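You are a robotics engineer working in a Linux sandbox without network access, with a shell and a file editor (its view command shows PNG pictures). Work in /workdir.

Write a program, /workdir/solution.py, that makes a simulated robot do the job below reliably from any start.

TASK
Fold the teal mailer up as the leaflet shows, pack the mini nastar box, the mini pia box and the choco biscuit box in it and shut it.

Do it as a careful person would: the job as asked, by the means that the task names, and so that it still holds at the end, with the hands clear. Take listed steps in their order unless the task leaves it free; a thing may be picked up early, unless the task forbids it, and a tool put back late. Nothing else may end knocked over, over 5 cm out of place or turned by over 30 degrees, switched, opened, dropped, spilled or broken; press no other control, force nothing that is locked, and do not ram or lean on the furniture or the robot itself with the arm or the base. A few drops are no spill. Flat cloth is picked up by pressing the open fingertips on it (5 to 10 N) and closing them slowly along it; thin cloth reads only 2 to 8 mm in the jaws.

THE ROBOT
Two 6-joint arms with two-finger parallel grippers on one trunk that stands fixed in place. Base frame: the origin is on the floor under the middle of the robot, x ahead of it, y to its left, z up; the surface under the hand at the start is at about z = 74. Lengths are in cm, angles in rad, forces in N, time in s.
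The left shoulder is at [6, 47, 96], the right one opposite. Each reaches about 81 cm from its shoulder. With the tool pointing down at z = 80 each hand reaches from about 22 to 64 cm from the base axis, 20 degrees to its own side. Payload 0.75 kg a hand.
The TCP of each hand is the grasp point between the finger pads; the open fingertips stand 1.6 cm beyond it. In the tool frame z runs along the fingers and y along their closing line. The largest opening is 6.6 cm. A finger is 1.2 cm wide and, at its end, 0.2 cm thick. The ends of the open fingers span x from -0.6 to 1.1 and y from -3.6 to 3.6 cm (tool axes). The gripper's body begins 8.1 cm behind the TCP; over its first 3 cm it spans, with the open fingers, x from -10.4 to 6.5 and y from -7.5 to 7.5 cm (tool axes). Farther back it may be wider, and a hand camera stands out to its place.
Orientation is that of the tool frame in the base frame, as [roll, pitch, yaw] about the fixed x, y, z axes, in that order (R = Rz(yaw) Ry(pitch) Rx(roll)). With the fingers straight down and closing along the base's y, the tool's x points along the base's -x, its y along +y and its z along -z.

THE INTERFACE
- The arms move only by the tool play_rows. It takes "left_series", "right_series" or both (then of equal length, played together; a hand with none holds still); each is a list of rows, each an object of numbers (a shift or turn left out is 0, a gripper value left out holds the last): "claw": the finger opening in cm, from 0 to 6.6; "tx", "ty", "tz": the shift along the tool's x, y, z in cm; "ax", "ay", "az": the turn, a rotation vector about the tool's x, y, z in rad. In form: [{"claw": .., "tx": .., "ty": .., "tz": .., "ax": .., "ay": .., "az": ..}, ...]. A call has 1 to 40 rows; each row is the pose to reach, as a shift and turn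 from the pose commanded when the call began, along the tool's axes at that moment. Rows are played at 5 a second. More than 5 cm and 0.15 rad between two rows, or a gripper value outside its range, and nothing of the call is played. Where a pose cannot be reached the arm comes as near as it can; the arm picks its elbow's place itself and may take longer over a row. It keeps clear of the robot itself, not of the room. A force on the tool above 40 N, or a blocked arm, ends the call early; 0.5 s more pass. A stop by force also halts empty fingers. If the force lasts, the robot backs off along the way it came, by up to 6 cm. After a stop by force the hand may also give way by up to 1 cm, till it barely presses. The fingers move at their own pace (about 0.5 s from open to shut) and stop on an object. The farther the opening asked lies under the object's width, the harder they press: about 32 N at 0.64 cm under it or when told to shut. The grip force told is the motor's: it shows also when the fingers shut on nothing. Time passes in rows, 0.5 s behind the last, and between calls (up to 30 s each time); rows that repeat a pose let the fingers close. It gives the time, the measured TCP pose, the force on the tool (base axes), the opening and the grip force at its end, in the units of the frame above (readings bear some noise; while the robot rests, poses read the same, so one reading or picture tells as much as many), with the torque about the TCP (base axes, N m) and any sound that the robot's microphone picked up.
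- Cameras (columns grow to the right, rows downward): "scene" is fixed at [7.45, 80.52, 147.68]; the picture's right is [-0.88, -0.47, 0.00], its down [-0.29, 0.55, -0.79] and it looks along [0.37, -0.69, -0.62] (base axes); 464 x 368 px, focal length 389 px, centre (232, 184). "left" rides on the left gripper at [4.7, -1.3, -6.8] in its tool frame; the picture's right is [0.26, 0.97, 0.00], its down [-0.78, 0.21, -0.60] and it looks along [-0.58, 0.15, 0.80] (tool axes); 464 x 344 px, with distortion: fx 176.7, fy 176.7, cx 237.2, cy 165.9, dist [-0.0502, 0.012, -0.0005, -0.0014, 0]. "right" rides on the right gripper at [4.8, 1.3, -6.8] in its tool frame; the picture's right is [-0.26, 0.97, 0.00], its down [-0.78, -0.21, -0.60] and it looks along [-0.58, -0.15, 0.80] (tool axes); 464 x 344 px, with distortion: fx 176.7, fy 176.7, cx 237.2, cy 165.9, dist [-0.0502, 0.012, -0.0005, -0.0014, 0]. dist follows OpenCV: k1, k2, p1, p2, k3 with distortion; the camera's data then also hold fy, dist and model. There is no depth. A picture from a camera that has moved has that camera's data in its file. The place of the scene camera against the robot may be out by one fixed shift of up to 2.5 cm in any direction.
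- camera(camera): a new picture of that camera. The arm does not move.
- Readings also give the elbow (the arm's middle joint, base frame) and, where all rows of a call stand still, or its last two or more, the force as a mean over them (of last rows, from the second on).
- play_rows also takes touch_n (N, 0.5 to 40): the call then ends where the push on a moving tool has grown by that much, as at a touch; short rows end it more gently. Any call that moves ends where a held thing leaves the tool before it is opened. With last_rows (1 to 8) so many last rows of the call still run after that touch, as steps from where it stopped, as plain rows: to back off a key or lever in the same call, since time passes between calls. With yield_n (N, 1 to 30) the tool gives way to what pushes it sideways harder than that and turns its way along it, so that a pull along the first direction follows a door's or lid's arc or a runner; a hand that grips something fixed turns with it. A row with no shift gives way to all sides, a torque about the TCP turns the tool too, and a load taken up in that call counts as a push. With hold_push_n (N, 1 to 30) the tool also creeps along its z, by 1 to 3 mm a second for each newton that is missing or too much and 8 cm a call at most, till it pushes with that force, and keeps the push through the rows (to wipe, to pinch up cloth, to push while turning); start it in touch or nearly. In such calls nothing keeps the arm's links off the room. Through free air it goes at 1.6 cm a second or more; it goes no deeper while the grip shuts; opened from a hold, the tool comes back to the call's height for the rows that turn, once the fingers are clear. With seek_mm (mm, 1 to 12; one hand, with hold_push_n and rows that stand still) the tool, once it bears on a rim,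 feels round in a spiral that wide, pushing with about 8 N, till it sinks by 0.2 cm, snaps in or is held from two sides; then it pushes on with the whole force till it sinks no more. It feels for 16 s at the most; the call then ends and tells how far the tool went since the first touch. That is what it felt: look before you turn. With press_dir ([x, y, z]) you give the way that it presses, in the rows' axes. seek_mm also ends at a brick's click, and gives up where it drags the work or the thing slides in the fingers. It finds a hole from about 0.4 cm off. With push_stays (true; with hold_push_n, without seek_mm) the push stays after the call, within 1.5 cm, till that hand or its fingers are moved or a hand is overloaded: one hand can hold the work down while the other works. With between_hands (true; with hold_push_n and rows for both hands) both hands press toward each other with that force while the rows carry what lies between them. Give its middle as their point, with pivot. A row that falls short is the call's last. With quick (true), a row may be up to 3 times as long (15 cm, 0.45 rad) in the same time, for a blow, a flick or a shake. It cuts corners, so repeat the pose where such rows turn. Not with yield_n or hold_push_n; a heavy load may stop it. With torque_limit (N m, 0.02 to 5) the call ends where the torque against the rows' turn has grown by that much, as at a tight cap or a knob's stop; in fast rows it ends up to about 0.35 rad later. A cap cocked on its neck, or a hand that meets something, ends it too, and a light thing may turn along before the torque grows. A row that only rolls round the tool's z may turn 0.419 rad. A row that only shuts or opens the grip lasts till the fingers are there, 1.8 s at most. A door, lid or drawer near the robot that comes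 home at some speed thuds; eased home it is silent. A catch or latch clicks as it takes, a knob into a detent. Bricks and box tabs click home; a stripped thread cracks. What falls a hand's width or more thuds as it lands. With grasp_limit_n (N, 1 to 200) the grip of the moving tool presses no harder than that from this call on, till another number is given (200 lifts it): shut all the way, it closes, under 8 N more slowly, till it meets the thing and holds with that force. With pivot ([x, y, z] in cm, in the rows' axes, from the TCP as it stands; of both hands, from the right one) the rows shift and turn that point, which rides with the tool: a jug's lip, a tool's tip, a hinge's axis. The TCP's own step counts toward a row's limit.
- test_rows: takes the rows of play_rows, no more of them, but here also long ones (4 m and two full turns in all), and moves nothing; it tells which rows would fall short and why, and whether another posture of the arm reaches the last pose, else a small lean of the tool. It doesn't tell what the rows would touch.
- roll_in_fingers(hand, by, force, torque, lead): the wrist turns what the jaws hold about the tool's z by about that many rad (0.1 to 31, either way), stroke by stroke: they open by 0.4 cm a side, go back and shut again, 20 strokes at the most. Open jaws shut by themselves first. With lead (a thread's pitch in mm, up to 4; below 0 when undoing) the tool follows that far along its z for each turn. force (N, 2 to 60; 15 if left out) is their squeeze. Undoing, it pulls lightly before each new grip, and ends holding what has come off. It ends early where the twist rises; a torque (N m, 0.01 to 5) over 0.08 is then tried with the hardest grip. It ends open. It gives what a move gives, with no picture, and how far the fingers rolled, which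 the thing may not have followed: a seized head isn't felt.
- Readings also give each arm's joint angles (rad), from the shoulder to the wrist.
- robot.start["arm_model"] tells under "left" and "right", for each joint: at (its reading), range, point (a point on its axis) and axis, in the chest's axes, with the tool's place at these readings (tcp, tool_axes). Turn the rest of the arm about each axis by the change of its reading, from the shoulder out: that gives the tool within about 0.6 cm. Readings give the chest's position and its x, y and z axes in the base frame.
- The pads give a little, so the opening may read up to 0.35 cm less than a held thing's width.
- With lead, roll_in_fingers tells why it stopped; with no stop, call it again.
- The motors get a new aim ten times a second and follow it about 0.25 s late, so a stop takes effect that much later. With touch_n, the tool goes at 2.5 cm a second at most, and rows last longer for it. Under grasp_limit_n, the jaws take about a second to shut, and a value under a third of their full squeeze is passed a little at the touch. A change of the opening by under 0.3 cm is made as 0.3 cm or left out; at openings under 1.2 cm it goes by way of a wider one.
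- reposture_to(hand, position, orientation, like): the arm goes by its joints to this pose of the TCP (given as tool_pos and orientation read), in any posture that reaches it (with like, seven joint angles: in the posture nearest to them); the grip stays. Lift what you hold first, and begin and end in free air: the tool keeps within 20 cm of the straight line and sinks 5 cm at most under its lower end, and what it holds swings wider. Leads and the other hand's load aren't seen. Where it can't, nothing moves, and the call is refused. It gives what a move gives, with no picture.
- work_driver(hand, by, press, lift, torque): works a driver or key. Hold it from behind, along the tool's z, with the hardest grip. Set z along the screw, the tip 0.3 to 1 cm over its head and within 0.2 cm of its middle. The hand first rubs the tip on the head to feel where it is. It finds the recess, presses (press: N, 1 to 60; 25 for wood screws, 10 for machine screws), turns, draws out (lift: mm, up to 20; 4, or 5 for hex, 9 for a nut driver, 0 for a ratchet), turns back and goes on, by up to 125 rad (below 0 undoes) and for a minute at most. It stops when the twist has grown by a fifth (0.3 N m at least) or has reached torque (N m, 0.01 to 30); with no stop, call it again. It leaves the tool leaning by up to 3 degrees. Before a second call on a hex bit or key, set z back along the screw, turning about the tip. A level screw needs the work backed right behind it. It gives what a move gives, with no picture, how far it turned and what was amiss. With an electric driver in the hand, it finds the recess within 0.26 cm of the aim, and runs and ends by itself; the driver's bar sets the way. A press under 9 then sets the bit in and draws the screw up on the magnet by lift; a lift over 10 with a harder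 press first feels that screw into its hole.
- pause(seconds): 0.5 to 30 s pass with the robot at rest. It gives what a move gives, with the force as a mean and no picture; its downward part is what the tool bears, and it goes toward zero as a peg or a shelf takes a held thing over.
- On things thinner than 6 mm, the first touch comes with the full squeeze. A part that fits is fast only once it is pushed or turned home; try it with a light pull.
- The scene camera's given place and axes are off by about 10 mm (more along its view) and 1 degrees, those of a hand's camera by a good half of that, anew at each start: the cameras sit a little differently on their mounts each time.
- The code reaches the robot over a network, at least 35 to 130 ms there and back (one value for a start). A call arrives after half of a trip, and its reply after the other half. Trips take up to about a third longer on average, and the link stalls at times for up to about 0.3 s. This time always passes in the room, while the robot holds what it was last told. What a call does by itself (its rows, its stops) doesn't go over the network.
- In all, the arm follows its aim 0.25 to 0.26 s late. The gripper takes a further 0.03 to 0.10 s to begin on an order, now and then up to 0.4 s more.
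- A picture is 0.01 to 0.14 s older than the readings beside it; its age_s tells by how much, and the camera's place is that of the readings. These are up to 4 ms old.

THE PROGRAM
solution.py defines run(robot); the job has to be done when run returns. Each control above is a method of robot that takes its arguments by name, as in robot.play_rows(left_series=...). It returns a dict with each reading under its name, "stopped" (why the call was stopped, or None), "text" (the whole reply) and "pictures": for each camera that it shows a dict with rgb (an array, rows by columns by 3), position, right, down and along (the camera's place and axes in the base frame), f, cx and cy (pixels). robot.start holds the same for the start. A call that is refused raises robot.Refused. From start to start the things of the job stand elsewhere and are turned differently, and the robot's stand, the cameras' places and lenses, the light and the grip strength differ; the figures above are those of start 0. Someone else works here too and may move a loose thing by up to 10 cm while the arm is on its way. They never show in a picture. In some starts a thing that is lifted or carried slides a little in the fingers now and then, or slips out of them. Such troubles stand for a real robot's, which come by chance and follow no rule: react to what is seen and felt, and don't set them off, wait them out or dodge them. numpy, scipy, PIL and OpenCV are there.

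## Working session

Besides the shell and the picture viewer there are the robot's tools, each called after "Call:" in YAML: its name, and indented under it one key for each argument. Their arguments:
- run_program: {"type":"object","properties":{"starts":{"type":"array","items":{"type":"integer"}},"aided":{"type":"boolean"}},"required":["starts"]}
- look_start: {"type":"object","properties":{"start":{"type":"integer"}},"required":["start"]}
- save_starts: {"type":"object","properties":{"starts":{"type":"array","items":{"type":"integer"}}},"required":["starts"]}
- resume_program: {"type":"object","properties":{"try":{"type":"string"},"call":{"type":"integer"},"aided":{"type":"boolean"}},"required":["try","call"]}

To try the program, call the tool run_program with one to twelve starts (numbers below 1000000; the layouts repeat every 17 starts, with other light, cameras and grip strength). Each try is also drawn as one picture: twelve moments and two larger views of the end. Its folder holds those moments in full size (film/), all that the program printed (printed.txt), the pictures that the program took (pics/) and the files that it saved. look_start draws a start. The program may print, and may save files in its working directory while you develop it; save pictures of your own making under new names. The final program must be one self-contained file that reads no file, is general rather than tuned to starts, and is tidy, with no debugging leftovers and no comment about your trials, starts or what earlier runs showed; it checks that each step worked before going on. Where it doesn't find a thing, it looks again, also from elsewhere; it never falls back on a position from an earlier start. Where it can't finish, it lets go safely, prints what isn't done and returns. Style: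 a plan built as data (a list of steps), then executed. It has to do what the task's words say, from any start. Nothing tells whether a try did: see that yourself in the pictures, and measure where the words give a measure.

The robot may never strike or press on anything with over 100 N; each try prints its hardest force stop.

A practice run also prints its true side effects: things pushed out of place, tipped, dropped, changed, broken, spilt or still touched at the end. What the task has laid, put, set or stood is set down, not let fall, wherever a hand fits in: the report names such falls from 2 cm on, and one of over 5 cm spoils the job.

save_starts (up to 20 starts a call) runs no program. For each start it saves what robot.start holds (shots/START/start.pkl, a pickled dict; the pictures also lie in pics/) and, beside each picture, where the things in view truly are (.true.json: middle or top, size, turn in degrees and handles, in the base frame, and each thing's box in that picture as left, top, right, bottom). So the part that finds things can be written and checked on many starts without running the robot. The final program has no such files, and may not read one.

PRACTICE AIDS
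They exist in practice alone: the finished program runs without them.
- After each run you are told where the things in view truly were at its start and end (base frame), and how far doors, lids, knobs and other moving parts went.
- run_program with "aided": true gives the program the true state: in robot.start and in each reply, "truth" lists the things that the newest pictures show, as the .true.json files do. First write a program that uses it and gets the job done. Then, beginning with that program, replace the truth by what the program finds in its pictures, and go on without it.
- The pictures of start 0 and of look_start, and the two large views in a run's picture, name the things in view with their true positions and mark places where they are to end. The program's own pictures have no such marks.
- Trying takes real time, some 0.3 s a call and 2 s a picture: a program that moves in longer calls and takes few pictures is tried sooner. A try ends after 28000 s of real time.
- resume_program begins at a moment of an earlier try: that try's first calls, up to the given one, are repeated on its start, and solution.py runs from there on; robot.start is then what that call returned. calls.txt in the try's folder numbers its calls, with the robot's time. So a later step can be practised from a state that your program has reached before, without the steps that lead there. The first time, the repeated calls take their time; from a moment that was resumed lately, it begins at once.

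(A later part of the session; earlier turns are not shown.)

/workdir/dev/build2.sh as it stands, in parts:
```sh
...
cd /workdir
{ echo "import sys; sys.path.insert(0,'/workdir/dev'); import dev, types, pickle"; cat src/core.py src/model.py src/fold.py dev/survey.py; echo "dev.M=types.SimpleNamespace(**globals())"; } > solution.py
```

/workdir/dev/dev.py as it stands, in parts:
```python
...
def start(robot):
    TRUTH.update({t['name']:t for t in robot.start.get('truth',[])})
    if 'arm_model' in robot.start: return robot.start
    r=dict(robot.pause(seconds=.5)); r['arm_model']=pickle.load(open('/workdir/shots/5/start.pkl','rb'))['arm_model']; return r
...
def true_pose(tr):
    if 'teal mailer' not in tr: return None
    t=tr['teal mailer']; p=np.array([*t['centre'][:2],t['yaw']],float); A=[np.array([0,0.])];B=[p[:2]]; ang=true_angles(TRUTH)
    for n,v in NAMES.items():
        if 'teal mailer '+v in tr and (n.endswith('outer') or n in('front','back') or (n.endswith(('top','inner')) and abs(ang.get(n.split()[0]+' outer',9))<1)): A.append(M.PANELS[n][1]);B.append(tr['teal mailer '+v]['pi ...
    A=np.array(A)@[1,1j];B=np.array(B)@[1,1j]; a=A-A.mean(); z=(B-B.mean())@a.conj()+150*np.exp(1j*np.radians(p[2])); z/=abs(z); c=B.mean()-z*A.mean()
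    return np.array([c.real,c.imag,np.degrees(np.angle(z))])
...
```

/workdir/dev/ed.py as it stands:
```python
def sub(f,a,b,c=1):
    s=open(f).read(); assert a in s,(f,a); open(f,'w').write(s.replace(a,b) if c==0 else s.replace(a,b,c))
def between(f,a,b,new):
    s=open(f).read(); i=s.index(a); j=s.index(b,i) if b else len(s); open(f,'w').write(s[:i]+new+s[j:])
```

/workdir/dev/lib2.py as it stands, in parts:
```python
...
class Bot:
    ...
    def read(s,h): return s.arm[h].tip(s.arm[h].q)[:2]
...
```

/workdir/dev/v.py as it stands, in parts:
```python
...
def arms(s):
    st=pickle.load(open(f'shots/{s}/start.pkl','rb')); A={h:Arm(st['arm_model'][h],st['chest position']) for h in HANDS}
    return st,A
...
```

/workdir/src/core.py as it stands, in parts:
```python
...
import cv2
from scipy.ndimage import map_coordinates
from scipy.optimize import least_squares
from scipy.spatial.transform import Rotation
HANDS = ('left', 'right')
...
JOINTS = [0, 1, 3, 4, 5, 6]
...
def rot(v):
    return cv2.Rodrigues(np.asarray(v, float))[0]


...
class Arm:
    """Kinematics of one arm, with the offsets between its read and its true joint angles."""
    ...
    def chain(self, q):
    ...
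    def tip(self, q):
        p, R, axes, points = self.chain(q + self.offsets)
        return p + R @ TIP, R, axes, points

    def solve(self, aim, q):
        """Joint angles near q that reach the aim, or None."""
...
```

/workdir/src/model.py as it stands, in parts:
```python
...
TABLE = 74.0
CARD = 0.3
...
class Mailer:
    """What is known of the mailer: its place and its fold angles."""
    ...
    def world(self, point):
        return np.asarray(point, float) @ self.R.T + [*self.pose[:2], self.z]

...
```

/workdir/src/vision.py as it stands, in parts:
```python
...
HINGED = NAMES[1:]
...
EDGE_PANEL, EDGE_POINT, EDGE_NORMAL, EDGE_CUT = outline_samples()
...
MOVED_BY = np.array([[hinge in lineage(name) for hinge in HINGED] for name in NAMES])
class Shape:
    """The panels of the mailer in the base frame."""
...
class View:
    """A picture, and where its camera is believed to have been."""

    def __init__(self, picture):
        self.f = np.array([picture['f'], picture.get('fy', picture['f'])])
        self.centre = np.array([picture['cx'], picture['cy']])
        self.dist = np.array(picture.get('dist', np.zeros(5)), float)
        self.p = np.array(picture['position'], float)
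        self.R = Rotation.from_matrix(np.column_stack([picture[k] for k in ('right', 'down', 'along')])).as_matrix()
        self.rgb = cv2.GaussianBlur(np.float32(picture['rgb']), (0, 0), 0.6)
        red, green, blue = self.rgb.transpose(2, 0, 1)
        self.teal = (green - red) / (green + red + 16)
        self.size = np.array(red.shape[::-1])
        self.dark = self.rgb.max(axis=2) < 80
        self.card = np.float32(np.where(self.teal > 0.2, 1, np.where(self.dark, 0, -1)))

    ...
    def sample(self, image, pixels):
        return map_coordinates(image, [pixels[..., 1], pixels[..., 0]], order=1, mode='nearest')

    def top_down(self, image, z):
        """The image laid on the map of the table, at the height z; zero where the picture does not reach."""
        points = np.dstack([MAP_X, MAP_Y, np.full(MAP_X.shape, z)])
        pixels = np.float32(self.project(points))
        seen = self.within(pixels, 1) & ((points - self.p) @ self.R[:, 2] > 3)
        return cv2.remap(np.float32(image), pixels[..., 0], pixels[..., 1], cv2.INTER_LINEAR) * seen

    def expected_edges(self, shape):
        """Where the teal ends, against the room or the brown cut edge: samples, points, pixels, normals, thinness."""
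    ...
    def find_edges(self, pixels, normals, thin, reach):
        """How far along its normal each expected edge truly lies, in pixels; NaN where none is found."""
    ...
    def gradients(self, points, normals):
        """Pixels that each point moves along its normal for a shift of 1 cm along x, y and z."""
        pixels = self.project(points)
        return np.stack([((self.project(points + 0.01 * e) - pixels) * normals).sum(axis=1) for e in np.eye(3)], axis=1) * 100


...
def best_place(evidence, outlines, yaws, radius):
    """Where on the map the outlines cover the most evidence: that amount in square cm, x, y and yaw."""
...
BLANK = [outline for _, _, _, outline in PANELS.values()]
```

Call:
run_program:
  starts: [0,1,4,7,8,11]
  aided: true

```text
start 0: the program ran to its end; ended at 154 s after 88 calls; force stops 0; side effects: none; picture: runs/046_start0/film.png
truly, at the start (base frame, cm): teal mailer middle [29.2, -5.7, 74.1], turned -84.0 degrees; mini nastar box middle [46.1, 26.9, 74.8], turned -18.0 degrees; teal mailer inside top [29.6, -5.6, 74.3], turned -84.0 degrees; mini pia box middle [57.4, -21.1, 74.8], turned -151.0 degrees; choco biscuit box middle [48.9, -38.7, 74.8], turned 165.0 degrees; teal mailer left back ear middle [36.5, 5.8, 74.1], turned to 0.0 degrees (shut 90.0, open 0.0); teal mailer left outer wall middle [28.0, 6.8, 74.1], turned to -0.0 degrees (shut 90.0, open 0.0); teal mailer left wall top middle [27.6, 10.7, 74.1], turned to 0.0 degrees (shut 90.0, open 0.0); teal mailer left inner wall middle [27.2, 14.6, 74.1], turned to 0.0 degrees (shut 90.0, open 0.0); teal mailer left lid wing middle [44.9, 6.3, 74.1], turned to 0.0 degrees (shut 90.0, open 0.0); teal mailer right inner wall middle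 [31.2, -25.9, 74.1], turned to 0.0 degrees (shut 90.0, open 0.0); teal mailer back wall middle [37.7, -4.8, 74.1], turned to -0.0 degrees (shut 90.0, open 0.0); teal mailer left front ear middle [19.8, 4.1, 74.1], turned to -0.0 degrees (shut 90.0, open 0.0); teal mailer right wall top middle [30.8, -22.1, 74.1], turned to 0.0 degrees (shut 90.0, open 0.0); teal mailer lid middle [46.1, -4.0, 74.1], turned to -0.0 degrees (shut 90.0, open 0.0); teal mailer right back ear middle [38.6, -15.4, 74.1], turned to 0.0 degrees (shut 90.0, open 0.0)
truly, at the end (base frame, cm): teal mailer middle [29.2, -5.8, 74.2], turned -84.0 degrees; mini nastar box middle [46.1, 26.9, 74.8], turned -18.0 degrees; teal mailer inside top [29.6, -5.7, 74.3], turned -84.0 degrees; mini pia box middle [57.4, -21.1, 74.8], turned -151.0 degrees; choco biscuit box middle [48.9, -38.7, 74.8], turned 165.0 degrees; teal mailer right inner wall middle [31.3, -26.1, 74.2], turned to -0.0 degrees (shut 90.0, open 0.0); teal mailer right wall top middle [30.9, -22.2, 74.2], turned to -0.0 degrees (shut 90.0, open 0.0); teal mailer right outer wall middle [30.5, -18.2, 74.2], turned to 0.0 degrees (shut 90.0, open 0.0); teal mailer right back ear middle [38.6, -15.6, 74.2], turned to 0.0 degrees (shut 90.0, open 0.0); teal mailer right front ear middle [21.9, -17.2, 74.2], turned to 0.0 degrees (shut 90.0, open 0.0); teal mailer left inner wall middle [27.2, 14.5, 74.2], turned to -0.0 degrees (shut 90.0, open 0.0); teal mailer left wall top middle [27.6, 10.6, 74.2], turned to -0.0 degrees (shut 90.0, open 0.0); teal mailer right lid wing middle [47.0, -14.4, 74.2], turned to 0.0 degrees (shut 90.0, open 0.0); teal mailer left outer wall middle [28.0, 6.7, 74.2], turned to 0.0 degrees (shut 90.0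, open 0.0); teal mailer left back ear middle [36.5, 5.6, 74.2], turned to 0.0 degrees (shut 90.0, open 0.0); teal mailer back wall middle [37.8, -4.9, 74.1], turned to 0.0 degrees (shut 90.0, open 0.0)
truly, parts that move: teal mailer left back ear turns from 90 (shut) to 0 (open) degrees: 0 at the start, 0 to 0 on the way, 0 at the end; teal mailer left outer wall turns from 90 (shut) to 0 (open) degrees: -0 at the start, -0 to -0 on the way, 0 at the end; teal mailer left wall top turns from 90 (shut) to 0 (open) degrees: 0 at the start, 0 to 0 on the way, -0 at the end; teal mailer left inner wall turns from 90 (shut) to 0 (open) degrees: 0 at the start, 0 to 0 on the way, -0 at the end; teal mailer left lid wing turns from 90 (shut) to 0 (open) degrees: 0 at the start, 0 to 0 on the way, 0 at the end; teal mailer right inner wall turns from 90 (shut) to 0 (open) degrees: 0 at the start, 0 to 0 on the way, -0 at the end; teal mailer back wall turns from 90 (shut) to 0 (open) degrees: -0 at the start, -0 to -0 on the way, 0 at the end; teal mailer left front ear turns from 90 (shut) to 0 (open) degrees: -0 at the start, -0 to -0 on the way, 0 at the end

start 1: the program ran to its end; ended at 149 s after 87 calls; force stops 0; side effects: none; picture: runs/046_start1/film.png
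truly, at the start (base frame, cm): teal mailer middle [29.9, -17.9, 74.1], turned -94.0 degrees; mini nastar box middle [39.7, 12.9, 74.8], turned -166.0 degrees; teal mailer inside top [30.3, -18.0, 74.3], turned -94.0 degrees; mini pia box middle [40.9, -44.5, 74.8], turned -91.0 degrees; choco biscuit box middle [63.4, -33.5, 74.8], turned -118.0 degrees; teal mailer left wall top middle [31.0, -1.5, 74.1], turned to 0.0 degrees (shut 90.0, open 0.0); teal mailer left inner wall middle [31.3, 2.4, 74.1], turned to 0.0 degrees (shut 90.0, open 0.0); teal mailer left outer wall middle [30.7, -5.5, 74.1], turned to -0.0 degrees (shut 90.0, open 0.0); teal mailer left front ear middle [22.2, -6.7, 74.1], turned to -0.0 degrees (shut 90.0, open 0.0); teal mailer left back ear middle [39.0, -7.9, 74.1], turned to 0.0 degrees (shut 90.0, open 0.0); teal mailer right inner wall middle [28.4, -38.3, 74.1], turned to 0.0 degrees (shut 90.0, open 0.0); teal mailer right wall top middle [28.7, -34.4, 74.1], turned to 0.0 degrees (shut 90.0, open 0.0); teal mailer right outer wall middle [29.0, -30.4, 74.1], turned to -0.0 degrees (shut 90.0, open 0.0); teal mailer right back ear middle [37.5, -29.2, 74.1], turned to 0.0 degrees (shut 90.0, open 0.0); teal mailer front wall middle [21.4, -17.3, 74.1], turned to -0.0 degrees (shut 90.0, open 0.0); teal mailer right front ear middle [20.7, -28.0, 74.1], turned to -0.0 degrees (shut 90.0, open 0.0)
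truly, at the end (base frame, cm): teal mailer middle [29.9, -17.9, 74.2], turned -94.0 degrees; mini nastar box middle [39.7, 12.9, 74.8], turned -166.0 degrees; teal mailer inside top [30.3, -17.9, 74.3], turned -94.0 degrees; mini pia box middle [40.9, -44.5, 74.8], turned -91.0 degrees; choco biscuit box middle [63.4, -33.5, 74.8], turned -118.0 degrees; teal mailer right wall top middle [28.7, -34.4, 74.2], turned to -0.0 degrees (shut 90.0, open 0.0); teal mailer right inner wall middle [28.4, -38.2, 74.2], turned to -0.0 degrees (shut 90.0, open 0.0); teal mailer right outer wall middle [29.0, -30.4, 74.2], turned to 0.0 degrees (shut 90.0, open 0.0); teal mailer right back ear middle [37.5, -29.1, 74.2], turned to 0.0 degrees (shut 90.0, open 0.0); teal mailer right front ear middle [20.7, -28.0, 74.1], turned to 0.0 degrees (shut 90.0, open 0.0); teal mailer right lid wing middle [45.9, -29.4, 74.2], turned to 0.0 degrees (shut 90.0, open 0.0); teal mailer back wall middle [38.4, -18.5, 74.2], turned to -0.0 degrees (shut 90.0, open 0.0); teal mailer front wall middle [21.4, -17.3, 74.2], turned to 0.0 degrees (shut 90.0, open 0.0); teal mailer lid middle [46.8, -19.1, 74.2], turned to 0.0 degrees (shut 90.0, open 0.0); teal mailer tuck flap middle [54.8, -19.6, 74.2], turned to -0.0 degrees (shut 90.0, open 0.0); teal mailer left back ear middle [39.0, -7.9, 74.2], turned to 0.0 degrees (shut 90.0, open 0.0)
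truly, parts that move: teal mailer left wall top turns from 90 (shut) to 0 (open) degrees: 0 at the start, 0 to 0.1 on the way, 0.1 at the end; teal mailer left inner wall turns from 90 (shut) to 0 (open) degrees: 0 at the start, 0 to 0 on the way, 0 at the end; teal mailer left outer wall turns from 90 (shut) to 0 (open) degrees: -0 at the start, -0 to -0 on the way, -0 at the end; teal mailer left front ear turns from 90 (shut) to 0 (open) degrees: -0 at the start, -0 to -0 on the way, 0 at the end; teal mailer left back ear turns from 90 (shut) to 0 (open) degrees: 0 at the start, 0 to 0 on the way, 0 at the end; teal mailer right inner wall turns from 90 (shut) to 0 (open) degrees: 0 at the start, 0 to 0 on the way, -0 at the end; teal mailer right wall top turns from 90 (shut) to 0 (open) degrees: 0 at the start, 0 to 0 on the way, -0 at the end; teal mailer right outer wall turns from 90 (shut) to 0 (open) degrees: -0 at the start, -0 to -0 on the way, 0 at the end

start 4: the program ran to its end; ended at 151 s after 88 calls; force stops 0; side effects: none; picture: runs/046_start4/film.png
truly, at the start (base frame, cm): teal mailer middle [32.7, 2.6, 74.1], turned -127.0 degrees; mini nastar box middle [36.5, 30.0, 74.8], turned -133.0 degrees; teal mailer inside top [33.0, 2.3, 74.3], turned -127.0 degrees; mini pia box middle [31.4, -29.4, 74.8], turned 34.0 degrees; choco biscuit box middle [49.3, -26.2, 74.8], turned 18.0 degrees; teal mailer left outer wall middle [40.3, 12.5, 74.1], turned to -0.0 degrees (shut 90.0, open 0.0); teal mailer left wall top middle [42.7, 15.7, 74.1], turned to 0.0 degrees (shut 90.0, open 0.0); teal mailer left back ear middle [45.8, 5.9, 74.1], turned to 0.0 degrees (shut 90.0, open 0.0); teal mailer left inner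 wall middle [45.1, 18.8, 74.1], turned to 0.0 degrees (shut 90.0, open 0.0); teal mailer left front ear middle [32.5, 16.1, 74.1], turned to -0.0 degrees (shut 90.0, open 0.0); teal mailer back wall middle [39.5, -2.6, 74.1], turned to -0.0 degrees (shut 90.0, open 0.0); teal mailer right lid wing middle [39.7, -15.9, 74.1], turned to 0.0 degrees (shut 90.0, open 0.0); teal mailer front wall middle [25.9, 7.8, 74.1], turned to -0.0 degrees (shut 90.0, open 0.0); teal mailer left lid wing middle [52.3, 0.6, 74.1], turned to 0.0 degrees (shut 90.0, open 0.0); teal mailer right back ear middle [32.9, -11.0, 74.1], turned to 0.0 degrees (shut 90.0, open 0.0); teal mailer lid middle [46.1, -7.7, 74.1], turned to -0.0 degrees (shut 90.0, open 0.0)
truly, at the end (base frame, cm): teal mailer middle [32.7, 2.5, 74.2], turned -128.0 degrees; mini nastar box middle [36.5, 30.0, 74.8], turned -133.0 degrees; teal mailer inside top [33.0, 2.2, 74.3], turned -128.0 degrees; mini pia box middle [31.4, -29.4, 74.8], turned 34.0 degrees; choco biscuit box middle [49.3, -26.2, 74.8], turned 18.0 degrees; teal mailer left front ear middle [32.5, 16.0, 74.2], turned to 0.0 degrees (shut 90.0, open 0.0); teal mailer left inner wall middle [45.1, 18.6, 74.2], turned to -0.0 degrees (shut 90.0, open 0.0); teal mailer right lid wing middle [39.7, -16.0, 74.2], turned to 0.0 degrees (shut 90.0, open 0.0); teal mailer left wall top middle [42.7, 15.6, 74.2], turned to 0.0 degrees (shut 90.0, open 0.0); teal mailer left outer wall middle [40.3, 12.4, 74.2], turned to 0.0 degrees (shut 90.0, open 0.0); teal mailer right back ear middle [32.9, -11.1, 74.2], turned to 0.0 degrees (shut 90.0, open 0.0); teal mailer right inner wall middle [20.3, -13.7, 74.2], turned to 0.0 degrees (shut 90.0, open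 0.0); teal mailer right wall top middle [22.7, -10.6, 74.2], turned to 0.0 degrees (shut 90.0, open 0.0); teal mailer front wall middle [25.9, 7.7, 74.2], turned to 0.0 degrees (shut 90.0, open 0.0); teal mailer right outer wall middle [25.1, -7.4, 74.2], turned to 0.0 degrees (shut 90.0, open 0.0); teal mailer tuck flap middle [52.5, -12.7, 74.1], turned to 0.0 degrees (shut 90.0, open 0.0)
truly, parts that move: teal mailer left outer wall turns from 90 (shut) to 0 (open) degrees: -0 at the start, -0 to -0 on the way, 0 at the end; teal mailer left wall top turns from 90 (shut) to 0 (open) degrees: 0 at the start, 0 to 0 on the way, 0 at the end; teal mailer left back ear turns from 90 (shut) to 0 (open) degrees: 0 at the start, 0 to 0 on the way, 0 at the end; teal mailer left inner wall turns from 90 (shut) to 0 (open) degrees: 0 at the start, 0 to 0 on the way, -0 at the end; teal mailer left front ear turns from 90 (shut) to 0 (open) degrees: -0 at the start, -0 to -0 on the way, 0 at the end; teal mailer back wall turns from 90 (shut) to 0 (open) degrees: -0 at the start, -0 to -0 on the way, -0 at the end; teal mailer right lid wing turns from 90 (shut) to 0 (open) degrees: 0 at the start, 0 to 0 on the way, 0 at the end; teal mailer front wall turns from 90 (shut) to 0 (open) degrees: -0 at the start, -0 to -0 on the way, 0 at the end

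start 7: the program ran to its end; ended at 148 s after 86 calls; force stops 0; side effects: none; picture: runs/046_start7/film.png
truly, at the start (base frame, cm): teal mailer middle [34.8, -7.7, 74.1], turned -125.0 degrees; mini nastar box middle [36.2, 24.7, 74.8], turned -43.0 degrees; teal mailer inside top [35.2, -7.9, 74.3], turned -125.0 degrees; mini pia box middle [23.2, -38.7, 74.8], turned 88.0 degrees; choco biscuit box middle [30.5, -43.7, 74.8], turned -87.0 degrees; teal mailer front wall middle [27.9, -2.7, 74.1], turned to -0.0 degrees (shut 90.0, open 0.0); teal mailer left front ear middle [34.2, 5.9, 74.1], turned to -0.0 degrees (shut 90.0, open 0.0); teal mailer right front ear middle [21.8, -11.5, 74.1], turned to -0.0 degrees (shut 90.0, open 0.0); teal mailer left outer wall middle [42.1, 2.5, 74.1], turned to -0.0 degrees (shut 90.0, open 0.0); teal mailer right outer wall middle [27.6, -17.9, 74.1], turned to -0.0 degrees (shut 90.0, open 0.0); teal mailer left wall top middle [44.4, 5.7, 74.1], turned to 0.0 degrees (shut 90.0, open 0.0); teal mailer back wall middle [41.8, -12.7, 74.1], turned to -0.0 degrees (shut 90.0, open 0.0); teal mailer left back ear middle [47.9, -3.9, 74.1], turned to 0.0 degrees (shut 90.0, open 0.0); teal mailer right wall top middle [25.3, -21.1, 74.1], turned to 0.0 degrees (shut 90.0, open 0.0); teal mailer left inner wall middle [46.7, 8.9, 74.1], turned to 0.0 degrees (shut 90.0, open 0.0); teal mailer right back ear middle [35.5, -21.2, 74.1], turned to 0.0 degrees (shut 90.0, open 0.0)
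truly, at the end (base frame, cm): teal mailer middle [34.9, -7.7, 74.2], turned -125.0 degrees; mini nastar box middle [36.2, 24.7, 74.8], turned -43.0 degrees; teal mailer inside top [35.2, -7.9, 74.3], turned -125.0 degrees; mini pia box middle [23.2, -38.7, 74.8], turned 88.0 degrees; choco biscuit box middle [30.5, -43.7, 74.8], turned -87.0 degrees; teal mailer right lid wing middle [42.5, -25.9, 74.2], turned to 0.0 degrees (shut 90.0, open 0.0); teal mailer right back ear middle [35.5, -21.2, 74.2], turned to 0.0 degrees (shut 90.0, open 0.0); teal mailer right inner wall middle [23.0, -24.3, 74.2], turned to 0.0 degrees (shut 90.0, open 0.0); teal mailer right wall top middle [25.3, -21.1, 74.2], turned to 0.0 degrees (shut 90.0, open 0.0); teal mailer right outer wall middle [27.6, -17.9, 74.2], turned to 0.0 degrees (shut 90.0, open 0.0); teal mailer lid middle [48.7, -17.5, 74.2], turned to -0.0 degrees (shut 90.0, open 0.0); teal mailer back wall middle [41.8, -12.7, 74.2], turned to -0.0 degrees (shut 90.0, open 0.0); teal mailer tuck flap middle [55.2, -22.2, 74.1], turned to -0.0 degrees (shut 90.0, open 0.0); leaflet middle [65.7, 28.6, 87.3], turned -93.0 degrees; teal mailer left front ear middle [34.2, 5.9, 74.2], turned to 0.0 degrees (shut 90.0, open 0.0); teal mailer left inner wall middle [46.7, 8.9, 74.2], turned to -0.0 degrees (shut 90.0, open 0.0)
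truly, parts that move: teal mailer front wall turns from 90 (shut) to 0 (open) degrees: -0 at the start, -0 to -0 on the way, 0 at the end; teal mailer left front ear turns from 90 (shut) to 0 (open) degrees: -0 at the start, -0 to -0 on the way, 0 at the end; teal mailer right front ear turns from 90 (shut) to 0 (open) degrees: -0 at the start, -0 to -0 on the way, 0 at the end; teal mailer left outer wall turns from 90 (shut) to 0 (open) degrees: -0 at the start, -0 to -0 on the way, 0 at the end; teal mailer right outer wall turns from 90 (shut) to 0 (open) degrees: -0 at the start, -0 to -0 on the way, 0 at the end; teal mailer left wall top turns from 90 (shut) to 0 (open) degrees: 0 at the start, 0 to 0 on the way, -0 at the end; teal mailer back wall turns from 90 (shut) to 0 (open) degrees: -0 at the start, -0 to -0 on the way, -0 at the end; teal mailer left back ear turns from 90 (shut) to 0 (open) degrees: 0 at the start, 0 to 0 on the way, 0 at the end

start 8: the program ran to its end; ended at 152 s after 86 calls; force stops 0; side effects: none; picture: runs/046_start8/film.png
truly, at the start (base frame, cm): teal mailer middle [41.4, -25.1, 74.1], turned 18.0 degrees; mini nastar box middle [47.4, 26.8, 74.8], turned -14.0 degrees; teal mailer inside top [41.3, -24.7, 74.3], turned 18.0 degrees; mini pia box middle [35.8, -47.8, 74.8], turned -49.0 degrees; choco biscuit box middle [65.7, -31.0, 74.8], turned -67.0 degrees; teal mailer tuck flap middle [33.7, -1.3, 74.1], turned to -0.0 degrees (shut 90.0, open 0.0); teal mailer lid middle [36.1, -9.0, 74.1], turned to -0.0 degrees (shut 90.0, open 0.0); teal mailer left lid wing middle [26.3, -12.3, 74.1], turned to 0.0 degrees (shut 90.0, open 0.0); teal mailer right lid wing middle [46.0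, -5.9, 74.1], turned to 0.0 degrees (shut 90.0, open 0.0); teal mailer left outer wall middle [29.5, -28.9, 74.1], turned to -0.0 degrees (shut 90.0, open 0.0); teal mailer left front ear middle [33.9, -36.3, 74.1], turned to -0.0 degrees (shut 90.0, open 0.0); teal mailer left wall top middle [25.7, -30.2, 74.1], turned to -0.0 degrees (shut 90.0, open 0.0); teal mailer back wall middle [38.7, -16.9, 74.1], turned to -0.0 degrees (shut 90.0, open 0.0); teal mailer left inner wall middle [22.0, -31.4, 74.1], turned to -0.0 degrees (shut 90.0, open 0.0); teal mailer front wall middle [44.0, -33.2, 74.1], turned to -0.0 degrees (shut 90.0, open 0.0); teal mailer left back ear middle [28.7, -20.4, 74.1], turned to 0.0 degrees (shut 90.0, open 0.0)
truly, at the end (base frame, cm): teal mailer middle [41.4, -25.2, 74.2], turned 18.0 degrees; mini nastar box middle [47.4, 26.8, 74.8], turned -14.0 degrees; teal mailer inside top [41.3, -24.8, 74.3], turned 18.0 degrees; mini pia box middle [35.8, -47.8, 74.8], turned -49.0 degrees; choco biscuit box middle [65.7, -31.0, 74.8], turned -67.0 degrees; teal mailer left front ear middle [33.9, -36.4, 74.2], turned to 0.0 degrees (shut 90.0, open 0.0); teal mailer left outer wall middle [29.5, -29.0, 74.2], turned to 0.0 degrees (shut 90.0, open 0.0); teal mailer left wall top middle [25.7, -30.3, 74.2], turned to -0.0 degrees (shut 90.0, open 0.0); teal mailer left inner wall middle [22.0, -31.5, 74.2], turned to -0.0 degrees (shut 90.0, open 0.0); teal mailer front wall middle [44.1, -33.2, 74.2], turned to 0.0 degrees (shut 90.0, open 0.0); teal mailer left back ear middle [28.7, -20.5, 74.2], turned to 0.0 degrees (shut 90.0, open 0.0); teal mailer back wall middle [38.8, -17.0, 74.2], turned to -0.0 degrees (shut 90.0, open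 0.0); teal mailer right front ear middle [54.1, -29.8, 74.2], turned to 0.0 degrees (shut 90.0, open 0.0); teal mailer left lid wing middle [26.3, -12.4, 74.2], turned to 0.0 degrees (shut 90.0, open 0.0); teal mailer right outer wall middle [53.3, -21.3, 74.2], turned to -0.0 degrees (shut 90.0, open 0.0); teal mailer lid middle [36.2, -9.0, 74.2], turned to 0.0 degrees (shut 90.0, open 0.0)
truly, parts that move: teal mailer tuck flap turns from 90 (shut) to 0 (open) degrees: -0 at the start, -0 to 0.1 on the way, 0.1 at the end; teal mailer lid turns from 90 (shut) to 0 (open) degrees: -0 at the start, -0 to -0 on the way, 0 at the end; teal mailer left lid wing turns from 90 (shut) to 0 (open) degrees: 0 at the start, 0 to 0 on the way, 0 at the end; teal mailer right lid wing turns from 90 (shut) to 0 (open) degrees: 0 at the start, 0 to 0 on the way, 0 at the end; teal mailer left outer wall turns from 90 (shut) to 0 (open) degrees: -0 at the start, -0 to -0 on the way, 0 at the end; teal mailer left front ear turns from 90 (shut) to 0 (open) degrees: -0 at the start, -0 to -0 on the way, 0 at the end; teal mailer left wall top turns from 90 (shut) to 0 (open) degrees: -0 at the start, -0 to -0 on the way, -0 at the end; teal mailer back wall turns from 90 (shut) to 0 (open) degrees: -0 at the start, -0 to -0 on the way, -0 at the end

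start 11: the program ran to its end; ended at 156 s after 88 calls; force stops 0; side effects: none; picture: runs/046_start11/film.png
truly, at the start (base frame, cm): teal mailer middle [34.3, -12.2, 74.1], turned -89.0 degrees; mini nastar box middle [23.0, 33.0, 74.8], turned 139.0 degrees; teal mailer inside top [34.7, -12.2, 74.3], turned -89.0 degrees; mini pia box middle [38.1, -44.8, 74.8], turned -52.0 degrees; choco biscuit box middle [47.6, -32.3, 74.8], turned 16.0 degrees; teal mailer left outer wall middle [34.2, 0.3, 74.1], turned to -0.0 degrees (shut 90.0, open 0.0); teal mailer left wall top middle [34.1, 4.3, 74.1], turned to 0.0 degrees (shut 90.0, open 0.0); teal mailer left back ear middle [42.6, -1.4, 74.1], turned to 0.0 degrees (shut 90.0, open 0.0); teal mailer left inner wall middle [34.1, 8.2, 74.1], turned to 0.0 degrees (shut 90.0, open 0.0); teal mailer left front ear middle [25.8, -1.7, 74.1], turned to -0.0 degrees (shut 90.0, open 0.0); teal mailer back wall middle [42.9, -12.1, 74.1], turned to -0.0 degrees (shut 90.0, open 0.0); teal mailer front wall middle [25.8, -12.3, 74.1], turned to -0.0 degrees (shut 90.0, open 0.0); teal mailer left lid wing middle [51.0, -1.6, 74.1], turned to 0.0 degrees (shut 90.0, open 0.0); teal mailer right inner wall middle [34.6, -32.6, 74.1], turned to 0.0 degrees (shut 90.0, open 0.0); teal mailer right wall top middle [34.5, -28.7, 74.1], turned to 0.0 degrees (shut 90.0, open 0.0); teal mailer lid middle [51.3, -12.0, 74.1], turned to -0.0 degrees (shut 90.0, open 0.0)
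truly, at the end (base frame, cm): teal mailer middle [34.3, -12.2, 74.2], turned -89.0 degrees; mini nastar box middle [23.0, 33.0, 74.8], turned 139.0 degrees; teal mailer inside top [34.7, -12.2, 74.3], turned -89.0 degrees; mini pia box middle [38.1, -44.8, 74.8], turned -52.0 degrees; choco biscuit box middle [47.6, -32.3, 74.8], turned 16.0 degrees; teal mailer right inner wall middle [34.6, -32.6, 74.2], turned to 0.0 degrees (shut 90.0, open 0.0); teal mailer right wall top middle [34.5, -28.7, 74.2], turned to 0.0 degrees (shut 90.0, open 0.0); teal mailer right outer wall middle [34.5, -24.7, 74.2], turned to 0.0 degrees (shut 90.0, open 0.0); teal mailer right front ear middle [26.0, -23.0, 74.2], turned to 0.0 degrees (shut 90.0, open 0.0); teal mailer right back ear middle [42.8, -22.7, 74.2], turned to 0.0 degrees (shut 90.0, open 0.0); teal mailer right lid wing middle [51.2, -22.3, 74.2], turned to 0.0 degrees (shut 90.0, open 0.0); teal mailer front wall middle [25.8, -12.3, 74.2], turned to 0.0 degrees (shut 90.0, open 0.0); teal mailer back wall middle [42.8, -12.1, 74.2], turned to -0.0 degrees (shut 90.0, open 0.0); teal mailer left inner wall middle [34.0, 8.2, 74.2], turned to -0.0 degrees (shut 90.0, open 0.0); teal mailer lid middle [51.2, -12.0, 74.1], turned to 0.0 degrees (shut 90.0, open 0.0); teal mailer left wall top middle [34.0, 4.3, 74.2], turned to 0.3 degrees (shut 90.0, open 0.0)
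truly, parts that move: teal mailer left outer wall turns from 90 (shut) to 0 (open) degrees: -0 at the start, -0 to -0 on the way, -0 at the end; teal mailer left wall top turns from 90 (shut) to 0 (open) degrees: 0 at the start, 0 to 0.3 on the way, 0.3 at the end; teal mailer left back ear turns from 90 (shut) to 0 (open) degrees: 0 at the start, 0 to 0 on the way, 0 at the end; teal mailer left inner wall turns from 90 (shut) to 0 (open) degrees: 0 at the start, 0 to 0 on the way, -0 at the end; teal mailer left front ear turns from 90 (shut) to 0 (open) degrees: -0 at the start, -0 to -0 on the way, 0 at the end; teal mailer back wall turns from 90 (shut) to 0 (open) degrees: -0 at the start, -0 to -0 on the way, -0 at the end; teal mailer front wall turns from 90 (shut) to 0 (open) degrees: -0 at the start, -0 to -0 on the way, 0 at the end; teal mailer left lid wing turns from 90 (shut) to 0 (open) degrees: 0 at the start, 0 to 0 on the way, 0 at the end
```

```bash
cd /workdir; for d in runs/046*; do echo $d $(grep -E '^(touch|press|TROUBLE)' $d/log.txt | awk '{printf "%s %s %.2f %.0f | ",$1,$2,$3,$4}'); done; python3 - <<'E'
import pickle,cv2,numpy as np
R=pickle.load(open('/workdir/runs/046_start7/rec.pkl','rb'))
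ims=[cv2.resize(r['pic']['rgb'],(290,215),interpolation=cv2.INTER_AREA)[...,::-1] for r in R]
ims+=[ims[0]*0]*(-len(ims)%6)
cv2.imwrite('/workdir/m.png',np.vstack([np.hstack(ims[i:i+6]) for i in range(0,len(ims),6)]))
E
```

```text
runs/046_start0 touch left 73.91 9 | press left 73.94 19 | touch right 74.15 10 | press right 74.12 19 |
runs/046_start1 touch left 74.28 7 | press left 74.30 17 | touch right 74.12 9 | press right 74.12 19 |
runs/046_start11 touch left 74.46 11 | press left 74.49 21 | touch right 73.91 8 | press right 73.96 18 |
runs/046_start4 touch left 74.09 10 | press left 74.11 19 | touch right 74.36 7 | press right 74.31 16 |
runs/046_start7 touch left 74.22 7 | press left 74.28 17 | touch right 74.37 9 | press right 74.36 20 |
runs/046_start8 touch left 74.49 9 | press left 74.46 18 | touch right 74.12 9 | press right 74.07 19 |
```

View /workdir/m.png

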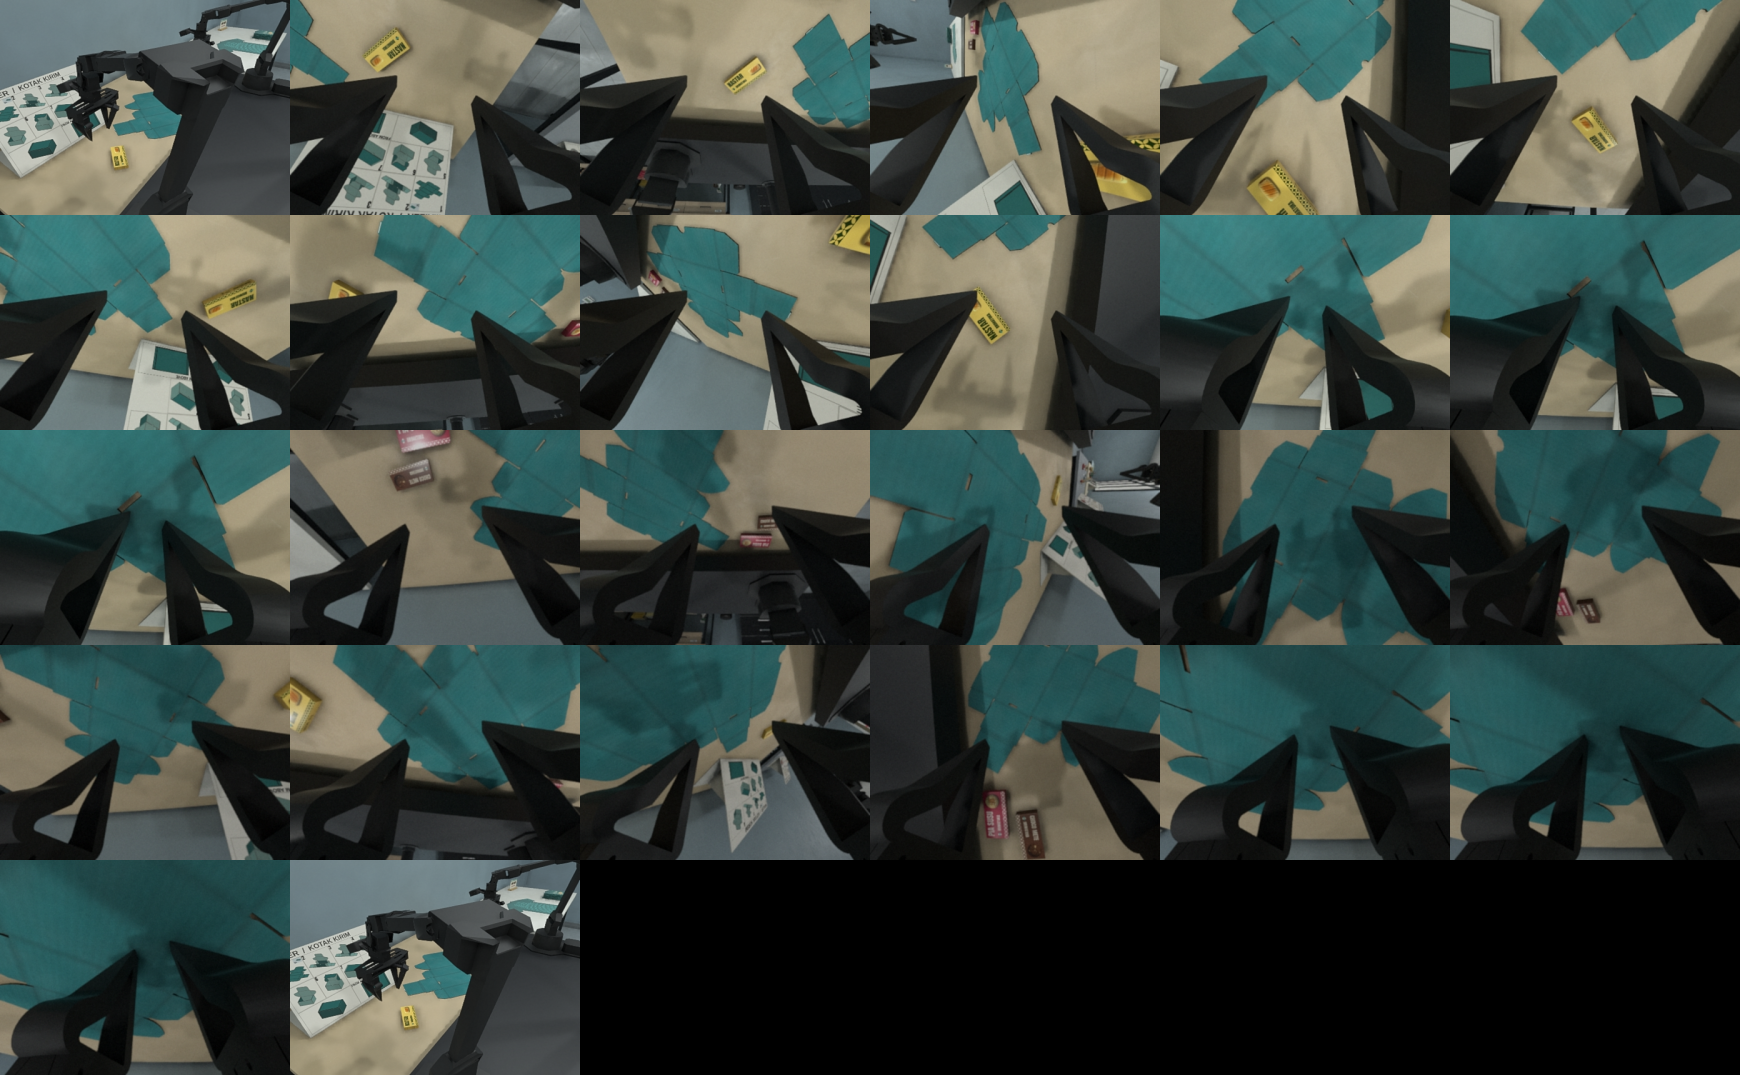

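```bash
cd /workdir && cat > src/track.py <<'E'


class Belief:
    """A Kalman filter over the mailer's place and folds, the arms' joint offsets and the cameras' mounts."""

    POSE, HEIGHT, FOLDS, SCENE, SIZE = slice(0, 3), 3, slice(4, 20), slice(44, 50), 50
    JOINT = {'left': slice(20, 26), 'right': slice(32, 38)}
    MOUNT = {'left': slice(26, 32), 'right': slice(38, 44)}
    WOBBLE = np.array([0.08] * 3 + [0.0045] * 3)

    def __init__(self, arms, box):
        self.arms, self.box = arms, box
        self.errors = np.zeros(self.SIZE - 20)
        arm = np.r_[np.radians([0.8, 0.8, 0.8, 2.5, 3, 4]), [0.7] * 3, [0.012] * 3]
        self.P = np.diag(np.r_[2.5, 2.5, 4, 0.7, [0.2] * 16, arm, arm, [1.5] * 3, [0.02] * 3] ** 2)

    @property
    def state(self):
        return np.r_[self.box.pose, self.box.z, [self.box.angles[name] for name in HINGED], self.errors]

    def adopt(self, x):
        self.box.pose, self.box.z, self.errors = x[self.POSE].copy(), x[self.HEIGHT], x[20:self.SIZE].copy()
        self.box.angles.update(zip(HINGED, x[self.FOLDS]))

    def doubt(self, shift=0.0, turn=0.0, **folds):
        """The mailer may have been moved by about that much."""
        self.P[self.POSE, self.POSE] += np.diag([shift, shift, turn]) ** 2

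    def loosen(self, name, degrees):
        index = 4 + HINGED.index(name)
        self.P[index, index] += degrees ** 2

    def place(self, view, x=None):
        """Put the view's camera where the state has it. Returns (index, axis, point) for all that turns or shifts it."""
        x = np.r_[self.state, np.zeros(6)] if x is None else x
        if view.hand is None:
            block, p, R, turns = self.SCENE, np.zeros(3), np.eye(3), []
            pivot = view.mount[0]
        else:
            block = self.MOUNT[view.hand]
            p, R, axes, points = self.arms[view.hand].chain(view.q + x[self.JOINT[view.hand]])
            turns, pivot = list(zip(range(self.SIZE)[self.JOINT[view.hand]], axes, points)), p - 10 * R[:, 2]
        wobble = rot(x[-3:])
        view.p = pivot + x[-6:-3] + wobble @ (p + R @ (view.mount[0] + x[block][:3]) - pivot)
        view.R = wobble @ R @ rot(x[block][3:]) @ view.mount[1]
        for k in range(3):
            turns += [(block.start + k, R[:, k], None), (block.start + 3 + k, R[:, k], view.p),
                      (self.SIZE + k, np.eye(3)[k], None), (self.SIZE + 3 + k, np.eye(3)[k], pivot)]
        return turns

    def slopes(self, view, turns, shape, index, points, normals):
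        """How the expected edges move in the picture with each part of the state."""
        G = view.gradients(points, normals)
        J = np.zeros((len(points), self.SIZE + 6))
        J[:, [0, 1, 3]] = G
        J[:, 2] = np.radians(np.cross(points - self.box.world([0, 0, 0]), G)[:, 2])
        J[:, self.FOLDS] = np.radians((np.cross(points[:, None] - shape.pivots, G[:, None]) * shape.axes).sum(axis=2))
        J[:, self.FOLDS] *= MOVED_BY[EDGE_PANEL[index]]
        for column, axis, point in turns:
            J[:, column] = -(G if point is None else np.cross(points - point, G)) @ axis
        return J

    def fit(self, view):
        """Draw the state to the edges in the view. Returns it, its covariance and the share of edges that were found."""
        before = self.state
        prior, information = np.r_[before, np.zeros(6)], np.linalg.inv(block_diag(self.P, np.diag(self.WOBBLE ** 2)))
        x, spread, P, share = prior.copy(), np.linalg.inv(information), None, 0.0
        for stage in range(8):
            self.adopt(x)
            turns, shape = self.place(view, x), Shape(self.box)
            index, points, pixels, normals, thin = view.expected_edges(shape)
            if len(index) < 10:
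                break
            J = self.slopes(view, turns, shape, index, points, normals)
            reach = np.clip(np.minimum(2.5 * np.sqrt((J @ spread * J).sum(axis=1)), 36) * 0.6 ** stage, 2, None)
            offsets = view.find_edges(pixels, normals, thin, reach)
            found = np.isfinite(offsets)
            J, offsets, scale = J[found], offsets[found], reach[found] / 4
            step = np.zeros(len(x))
            for attempt in range(4):
                weight = 1 / (scale ** 2 + (offsets - J @ step) ** 2 * (0.1 if attempt == 0 else 1)) / max(1, len(J) / 25)
                H = information + J.T @ (J * weight[:, None])
                step = np.linalg.solve(H, J.T @ (weight * offsets) + information @ (prior - x))
            x += step
            if reach.max() <= 2 and stage > 1:
                clear = view.sample(np.float32(view.dark), pixels + 4 * normals) < 0.5
                P, share = np.linalg.inv(H)[:-6, :-6], (np.abs(offsets - J @ step) < 1).sum() / max(clear.sum(), 30)
                self.debug = dict(n=len(index), clear=clear.sum(), found=found.sum(), rms=np.median(np.abs(offsets - J @ step)) if len(J) else 9, wobble=x[-6:], chi=(x - prior) @ information @ (x - prior))  #DEV
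                break
        self.adopt(before)
        return x, P, share
E
python3 - <<'E'
exec(open('/workdir/dev/ed.py').read())
sub('src/core.py',"from scipy.ndimage import map_coordinates\n","from scipy.linalg import block_diag\nfrom scipy.ndimage import map_coordinates\n")
sub('src/vision.py',"""    def __init__(self, picture):
""","""    def __init__(self, picture, hand=None, arm=None):
""")
sub('src/vision.py',"""        self.rgb = cv2.Gauss""","""        self.hand, self.q = hand, arm and arm.q
        p, R = arm.chain(arm.q)[:2] if arm else (np.zeros(3), np.eye(3))
        self.mount = R.T @ (self.p - p), R.T @ self.R
        self.rgb = cv2.Gauss""")
E
cat >> dev/v.py <<'E'
def load(d):
    st=pickle.load(open(d+'/start.pkl','rb')); A={h:Arm(st['arm_model'][h],st['chest position']) for h in HANDS}
    R=[dict(cam=c,pic=st['pictures'][c],q={h:np.array(st[h+'_joint angles'])[JOINTS] for h in HANDS},w={h:6.6 for h in HANDS},tag='start',truth={t['name']:t for t in st.get('truth',[])}) for c in('scene','left','right')]+pickle.load(open(d+'/rec.pkl','rb'))
    return st,A,R
def mkview(r,A):
    h=r['cam']
    if h=='scene': return View(r['pic'])
    A[h].q=r['q'][h]; return View(r['pic'],h,A[h])
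E
cat > dev/c1.py <<'E'
exec(open('/workdir/dev/v.py').read())
OUT={}
for d in sorted(glob.glob('runs/046*')):
    if len(sys.argv)>1 and d.split('start')[1] not in sys.argv[1:]: continue
    st,A,R=load(d); V=[mkview(r,A) for r in R]
    _,x,y,yaw=best_place(sum(v.top_down(v.card,TABLE) for v in V[:3]),BLANK,range(-180,180,4),32)
    B=Belief(A,Mailer(x,y,yaw)); print(d,B.box.pose,dev.true_pose(R[0]['truth']),'mount sd',np.std([v.mount[0] for v in V if v.hand=='left'],0),np.std([v.mount[0] for v in V if v.hand=='right'],0))
    for r,v in zip(R,V):
        if r['tag'] in('touch','press'):
            h=r['cam']; A[h].offsets=B.state[B.JOINT[h]]; print('   ',r['tag'],h,'tip over card %.2f'%(A[h].tip(r['q'][h])[0][2]-B.box.z-CARD)); B.doubt(.1,.3); continue
        t0=time.time(); B.debug={}; x,P,share=B.fit(v)
        if P is not None and share>.3: B.adopt(x); B.P=P
        g=B.debug
        if len(sys.argv)>1 or share<.5: print('  ',r['cam'][0],r['tag'],'%.2f'%share,*(['n %d/%d/%d rms %.2f chi %.0f'%(g['found'],g['clear'],g['n'],g['rms'],g['chi']),g['wobble'][:3],np.degrees(g['wobble'][3:])] if g else []),B.box.pose,'%.2f %.2fs'%(B.box.z,time.time()-t0))
    x=B.state; sd=np.sqrt(np.diag(B.P))
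    for h in HANDS: print('  ',h,np.degrees(x[B.JOINT[h]]),x[B.MOUNT[h]][:3],np.degrees(x[B.MOUNT[h]][3:]),'sd',sd[B.MOUNT[h]][:3])
    print('  ',B.box.pose,B.box.z,sd[:4]); OUT[d]=(x,B.P)
if len(sys.argv)==1: pickle.dump(OUT,open('/tmp/c1.pkl','wb'))
E
python3 dev/c1.py 7
```

```text
runs/046_start7 [  35.5   -9.  -124. ] [  34.82   -7.68 -125.32] mount sd [0.04 0.04 0.04] [0.03 0.02 0.03]
   s start 0.85 n 244/280/393 rms 0.13 chi 1 [-0. -0. -0.] [-0.01 -0.01 -0.  ] [  36.14   -8.59 -125.85] 74.18 0.07s
   l start 0.88 n 223/244/304 rms 0.21 chi 1 [ 0. -0.  0.] [ 0.02 -0.01  0.  ] [  35.37   -8.09 -126.04] 74.18 0.07s
   r start 0.95 n 119/122/192 rms 0.21 chi 2 [ 0. -0.  0.] [-0.01  0.01  0.01] [  35.14   -8.04 -126.29] 73.99 0.05s
   s first 0.89 n 184/205/393 rms 0.09 chi 0 [-0.  0. -0.] [-0.01 -0.01 -0.02] [  35.15   -8.05 -126.3 ] 73.99 0.03s
   l survey 0.97 n 64/66/83 rms 0.14 chi 2 [0.01 0.01 0.  ] [0.04 0.08 0.09] [  34.99   -8.06 -125.91] 73.90 0.03s
   l survey 1.06 n 190/178/196 rms 0.17 chi 2 [ 0.   -0.01 -0.  ] [ 0.03  0.01 -0.08] [  34.7    -7.59 -125.78] 73.91 0.05s
   l survey 0.87 n 340/375/394 rms 0.17 chi 2 [ 0.02 -0.02 -0.01] [0.08 0.07 0.07] [  34.68   -7.59 -125.66] 73.53 0.06s
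   l survey 0.91 n 141/153/170 rms 0.16 chi 2 [ 0.   -0.04 -0.04] [ 0.15 -0.05 -0.09] [  34.69   -7.57 -125.65] 73.53 0.03s
   l survey 0.99 n 90/91/91 rms 0.16 chi 1 [ 0.02 -0.    0.04] [-0.05  0.05  0.08] [  34.67   -7.53 -125.67] 73.53 0.02s
   l survey 0.90 n 145/157/230 rms 0.15 chi 1 [-0.02 -0.02  0.02] [-0.07  0.13  0.04] [  34.71   -7.51 -125.67] 73.59 0.03s
   l survey 0.98 n 168/168/229 rms 0.26 chi 2 [ 0.01 -0.03  0.01] [ 0.    0.14 -0.11] [  34.65   -7.46 -125.64] 73.56 0.03s
   l survey 0.86 n 327/365/404 rms 0.19 chi 0 [ 0.   -0.01 -0.01] [0.05 0.02 0.  ] [  34.65   -7.46 -125.64] 73.56 0.03s
   l survey 0.89 n 93/101/101 rms 0.11 chi 1 [-0.    0.04  0.  ] [0.16 0.05 0.04] [  34.65   -7.47 -125.63] 73.54 0.02s
   l above 0.83 n 66/78/175 rms 0.25 chi 3 [ 0.06 -0.08 -0.06] [-0.05 -0.03 -0.02] [  34.61   -7.41 -125.63] 73.65 0.03s
    touch left tip over card -0.14
    press left tip over card -0.09
   r survey 0.98 n 127/129/194 rms 0.18 chi 0 [-0.    0.   -0.01] [-0.04  0.02  0.01] [  34.65   -7.4  -125.58] 73.65 0.03s
   r survey 0.92 n 202/216/291 rms 0.20 chi 3 [ 0.    0.01 -0.02] [0.01 0.   0.12] [  34.48   -7.52 -125.87] 73.64 0.06s
   r survey 0.94 n 201/211/239 rms 0.23 chi 5 [ 0.02  0.01 -0.02] [-0.08 -0.2  -0.12] [  34.53   -7.57 -125.55] 73.62 0.06s
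   r survey 1.03 n 198/189/271 rms 0.31 chi 1 [-0.01 -0.03 -0.01] [-0.04 -0.08 -0.01] [  34.55   -7.57 -125.52] 73.59 0.04s
   r survey 0.98 n 165/166/266 rms 0.24 chi 1 [ 0.03 -0.01  0.03] [-0.04 -0.04 -0.11] [  34.5    -7.62 -125.49] 73.60 0.04s
   r survey 0.91 n 222/238/301 rms 0.25 chi 2 [ 0.   -0.02  0.02] [-0.09 -0.27  0.05] [  34.47   -7.62 -125.5 ] 73.64 0.03s
   r survey 0.96 n 130/129/259 rms 0.21 chi 1 [ 0.01 -0.01  0.06] [ 0.04 -0.11  0.03] [  34.44   -7.64 -125.51] 73.67 0.03s
   r survey 0.93 n 140/150/194 rms 0.21 chi 1 [ 0.   -0.04 -0.01] [-0.04 -0.15  0.03] [  34.44   -7.63 -125.49] 73.69 0.03s
   r survey 1.07 n 179/166/250 rms 0.20 chi 0 [ 0.01  0.03 -0.01] [-0.02  0.04  0.01] [  34.43   -7.64 -125.5 ] 73.69 0.03s
   r above 0.96 n 110/113/235 rms 0.25 chi 5 [ 0.03 -0.08  0.  ] [ 0.   -0.28  0.23] [  34.41   -7.62 -125.58] 73.65 0.03s
    touch right tip over card 0.07
    press right tip over card 0.07
   s last 0.88 n 181/204/391 rms 0.10 chi 0 [-0. -0.  0.] [-0.02  0.   -0.02] [  34.43   -7.62 -125.66] 73.65 0.03s
   left [ 0.75  0.36  0.05 -2.28  0.76  2.04] [0.11 0.38 0.21] [ 0.26 -0.02 -0.09] sd [0.05 0.07 0.11]
   right [ 0.34  0.38  0.02 -1.    0.81 -2.74] [ 0.32 -0.33  0.16] [ 0.23 -0.11  0.01] sd [0.04 0.07 0.1 ]
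   [  34.43   -7.62 -125.66] 73.64939684221714 [0.18 0.16 0.31 0.13]
```

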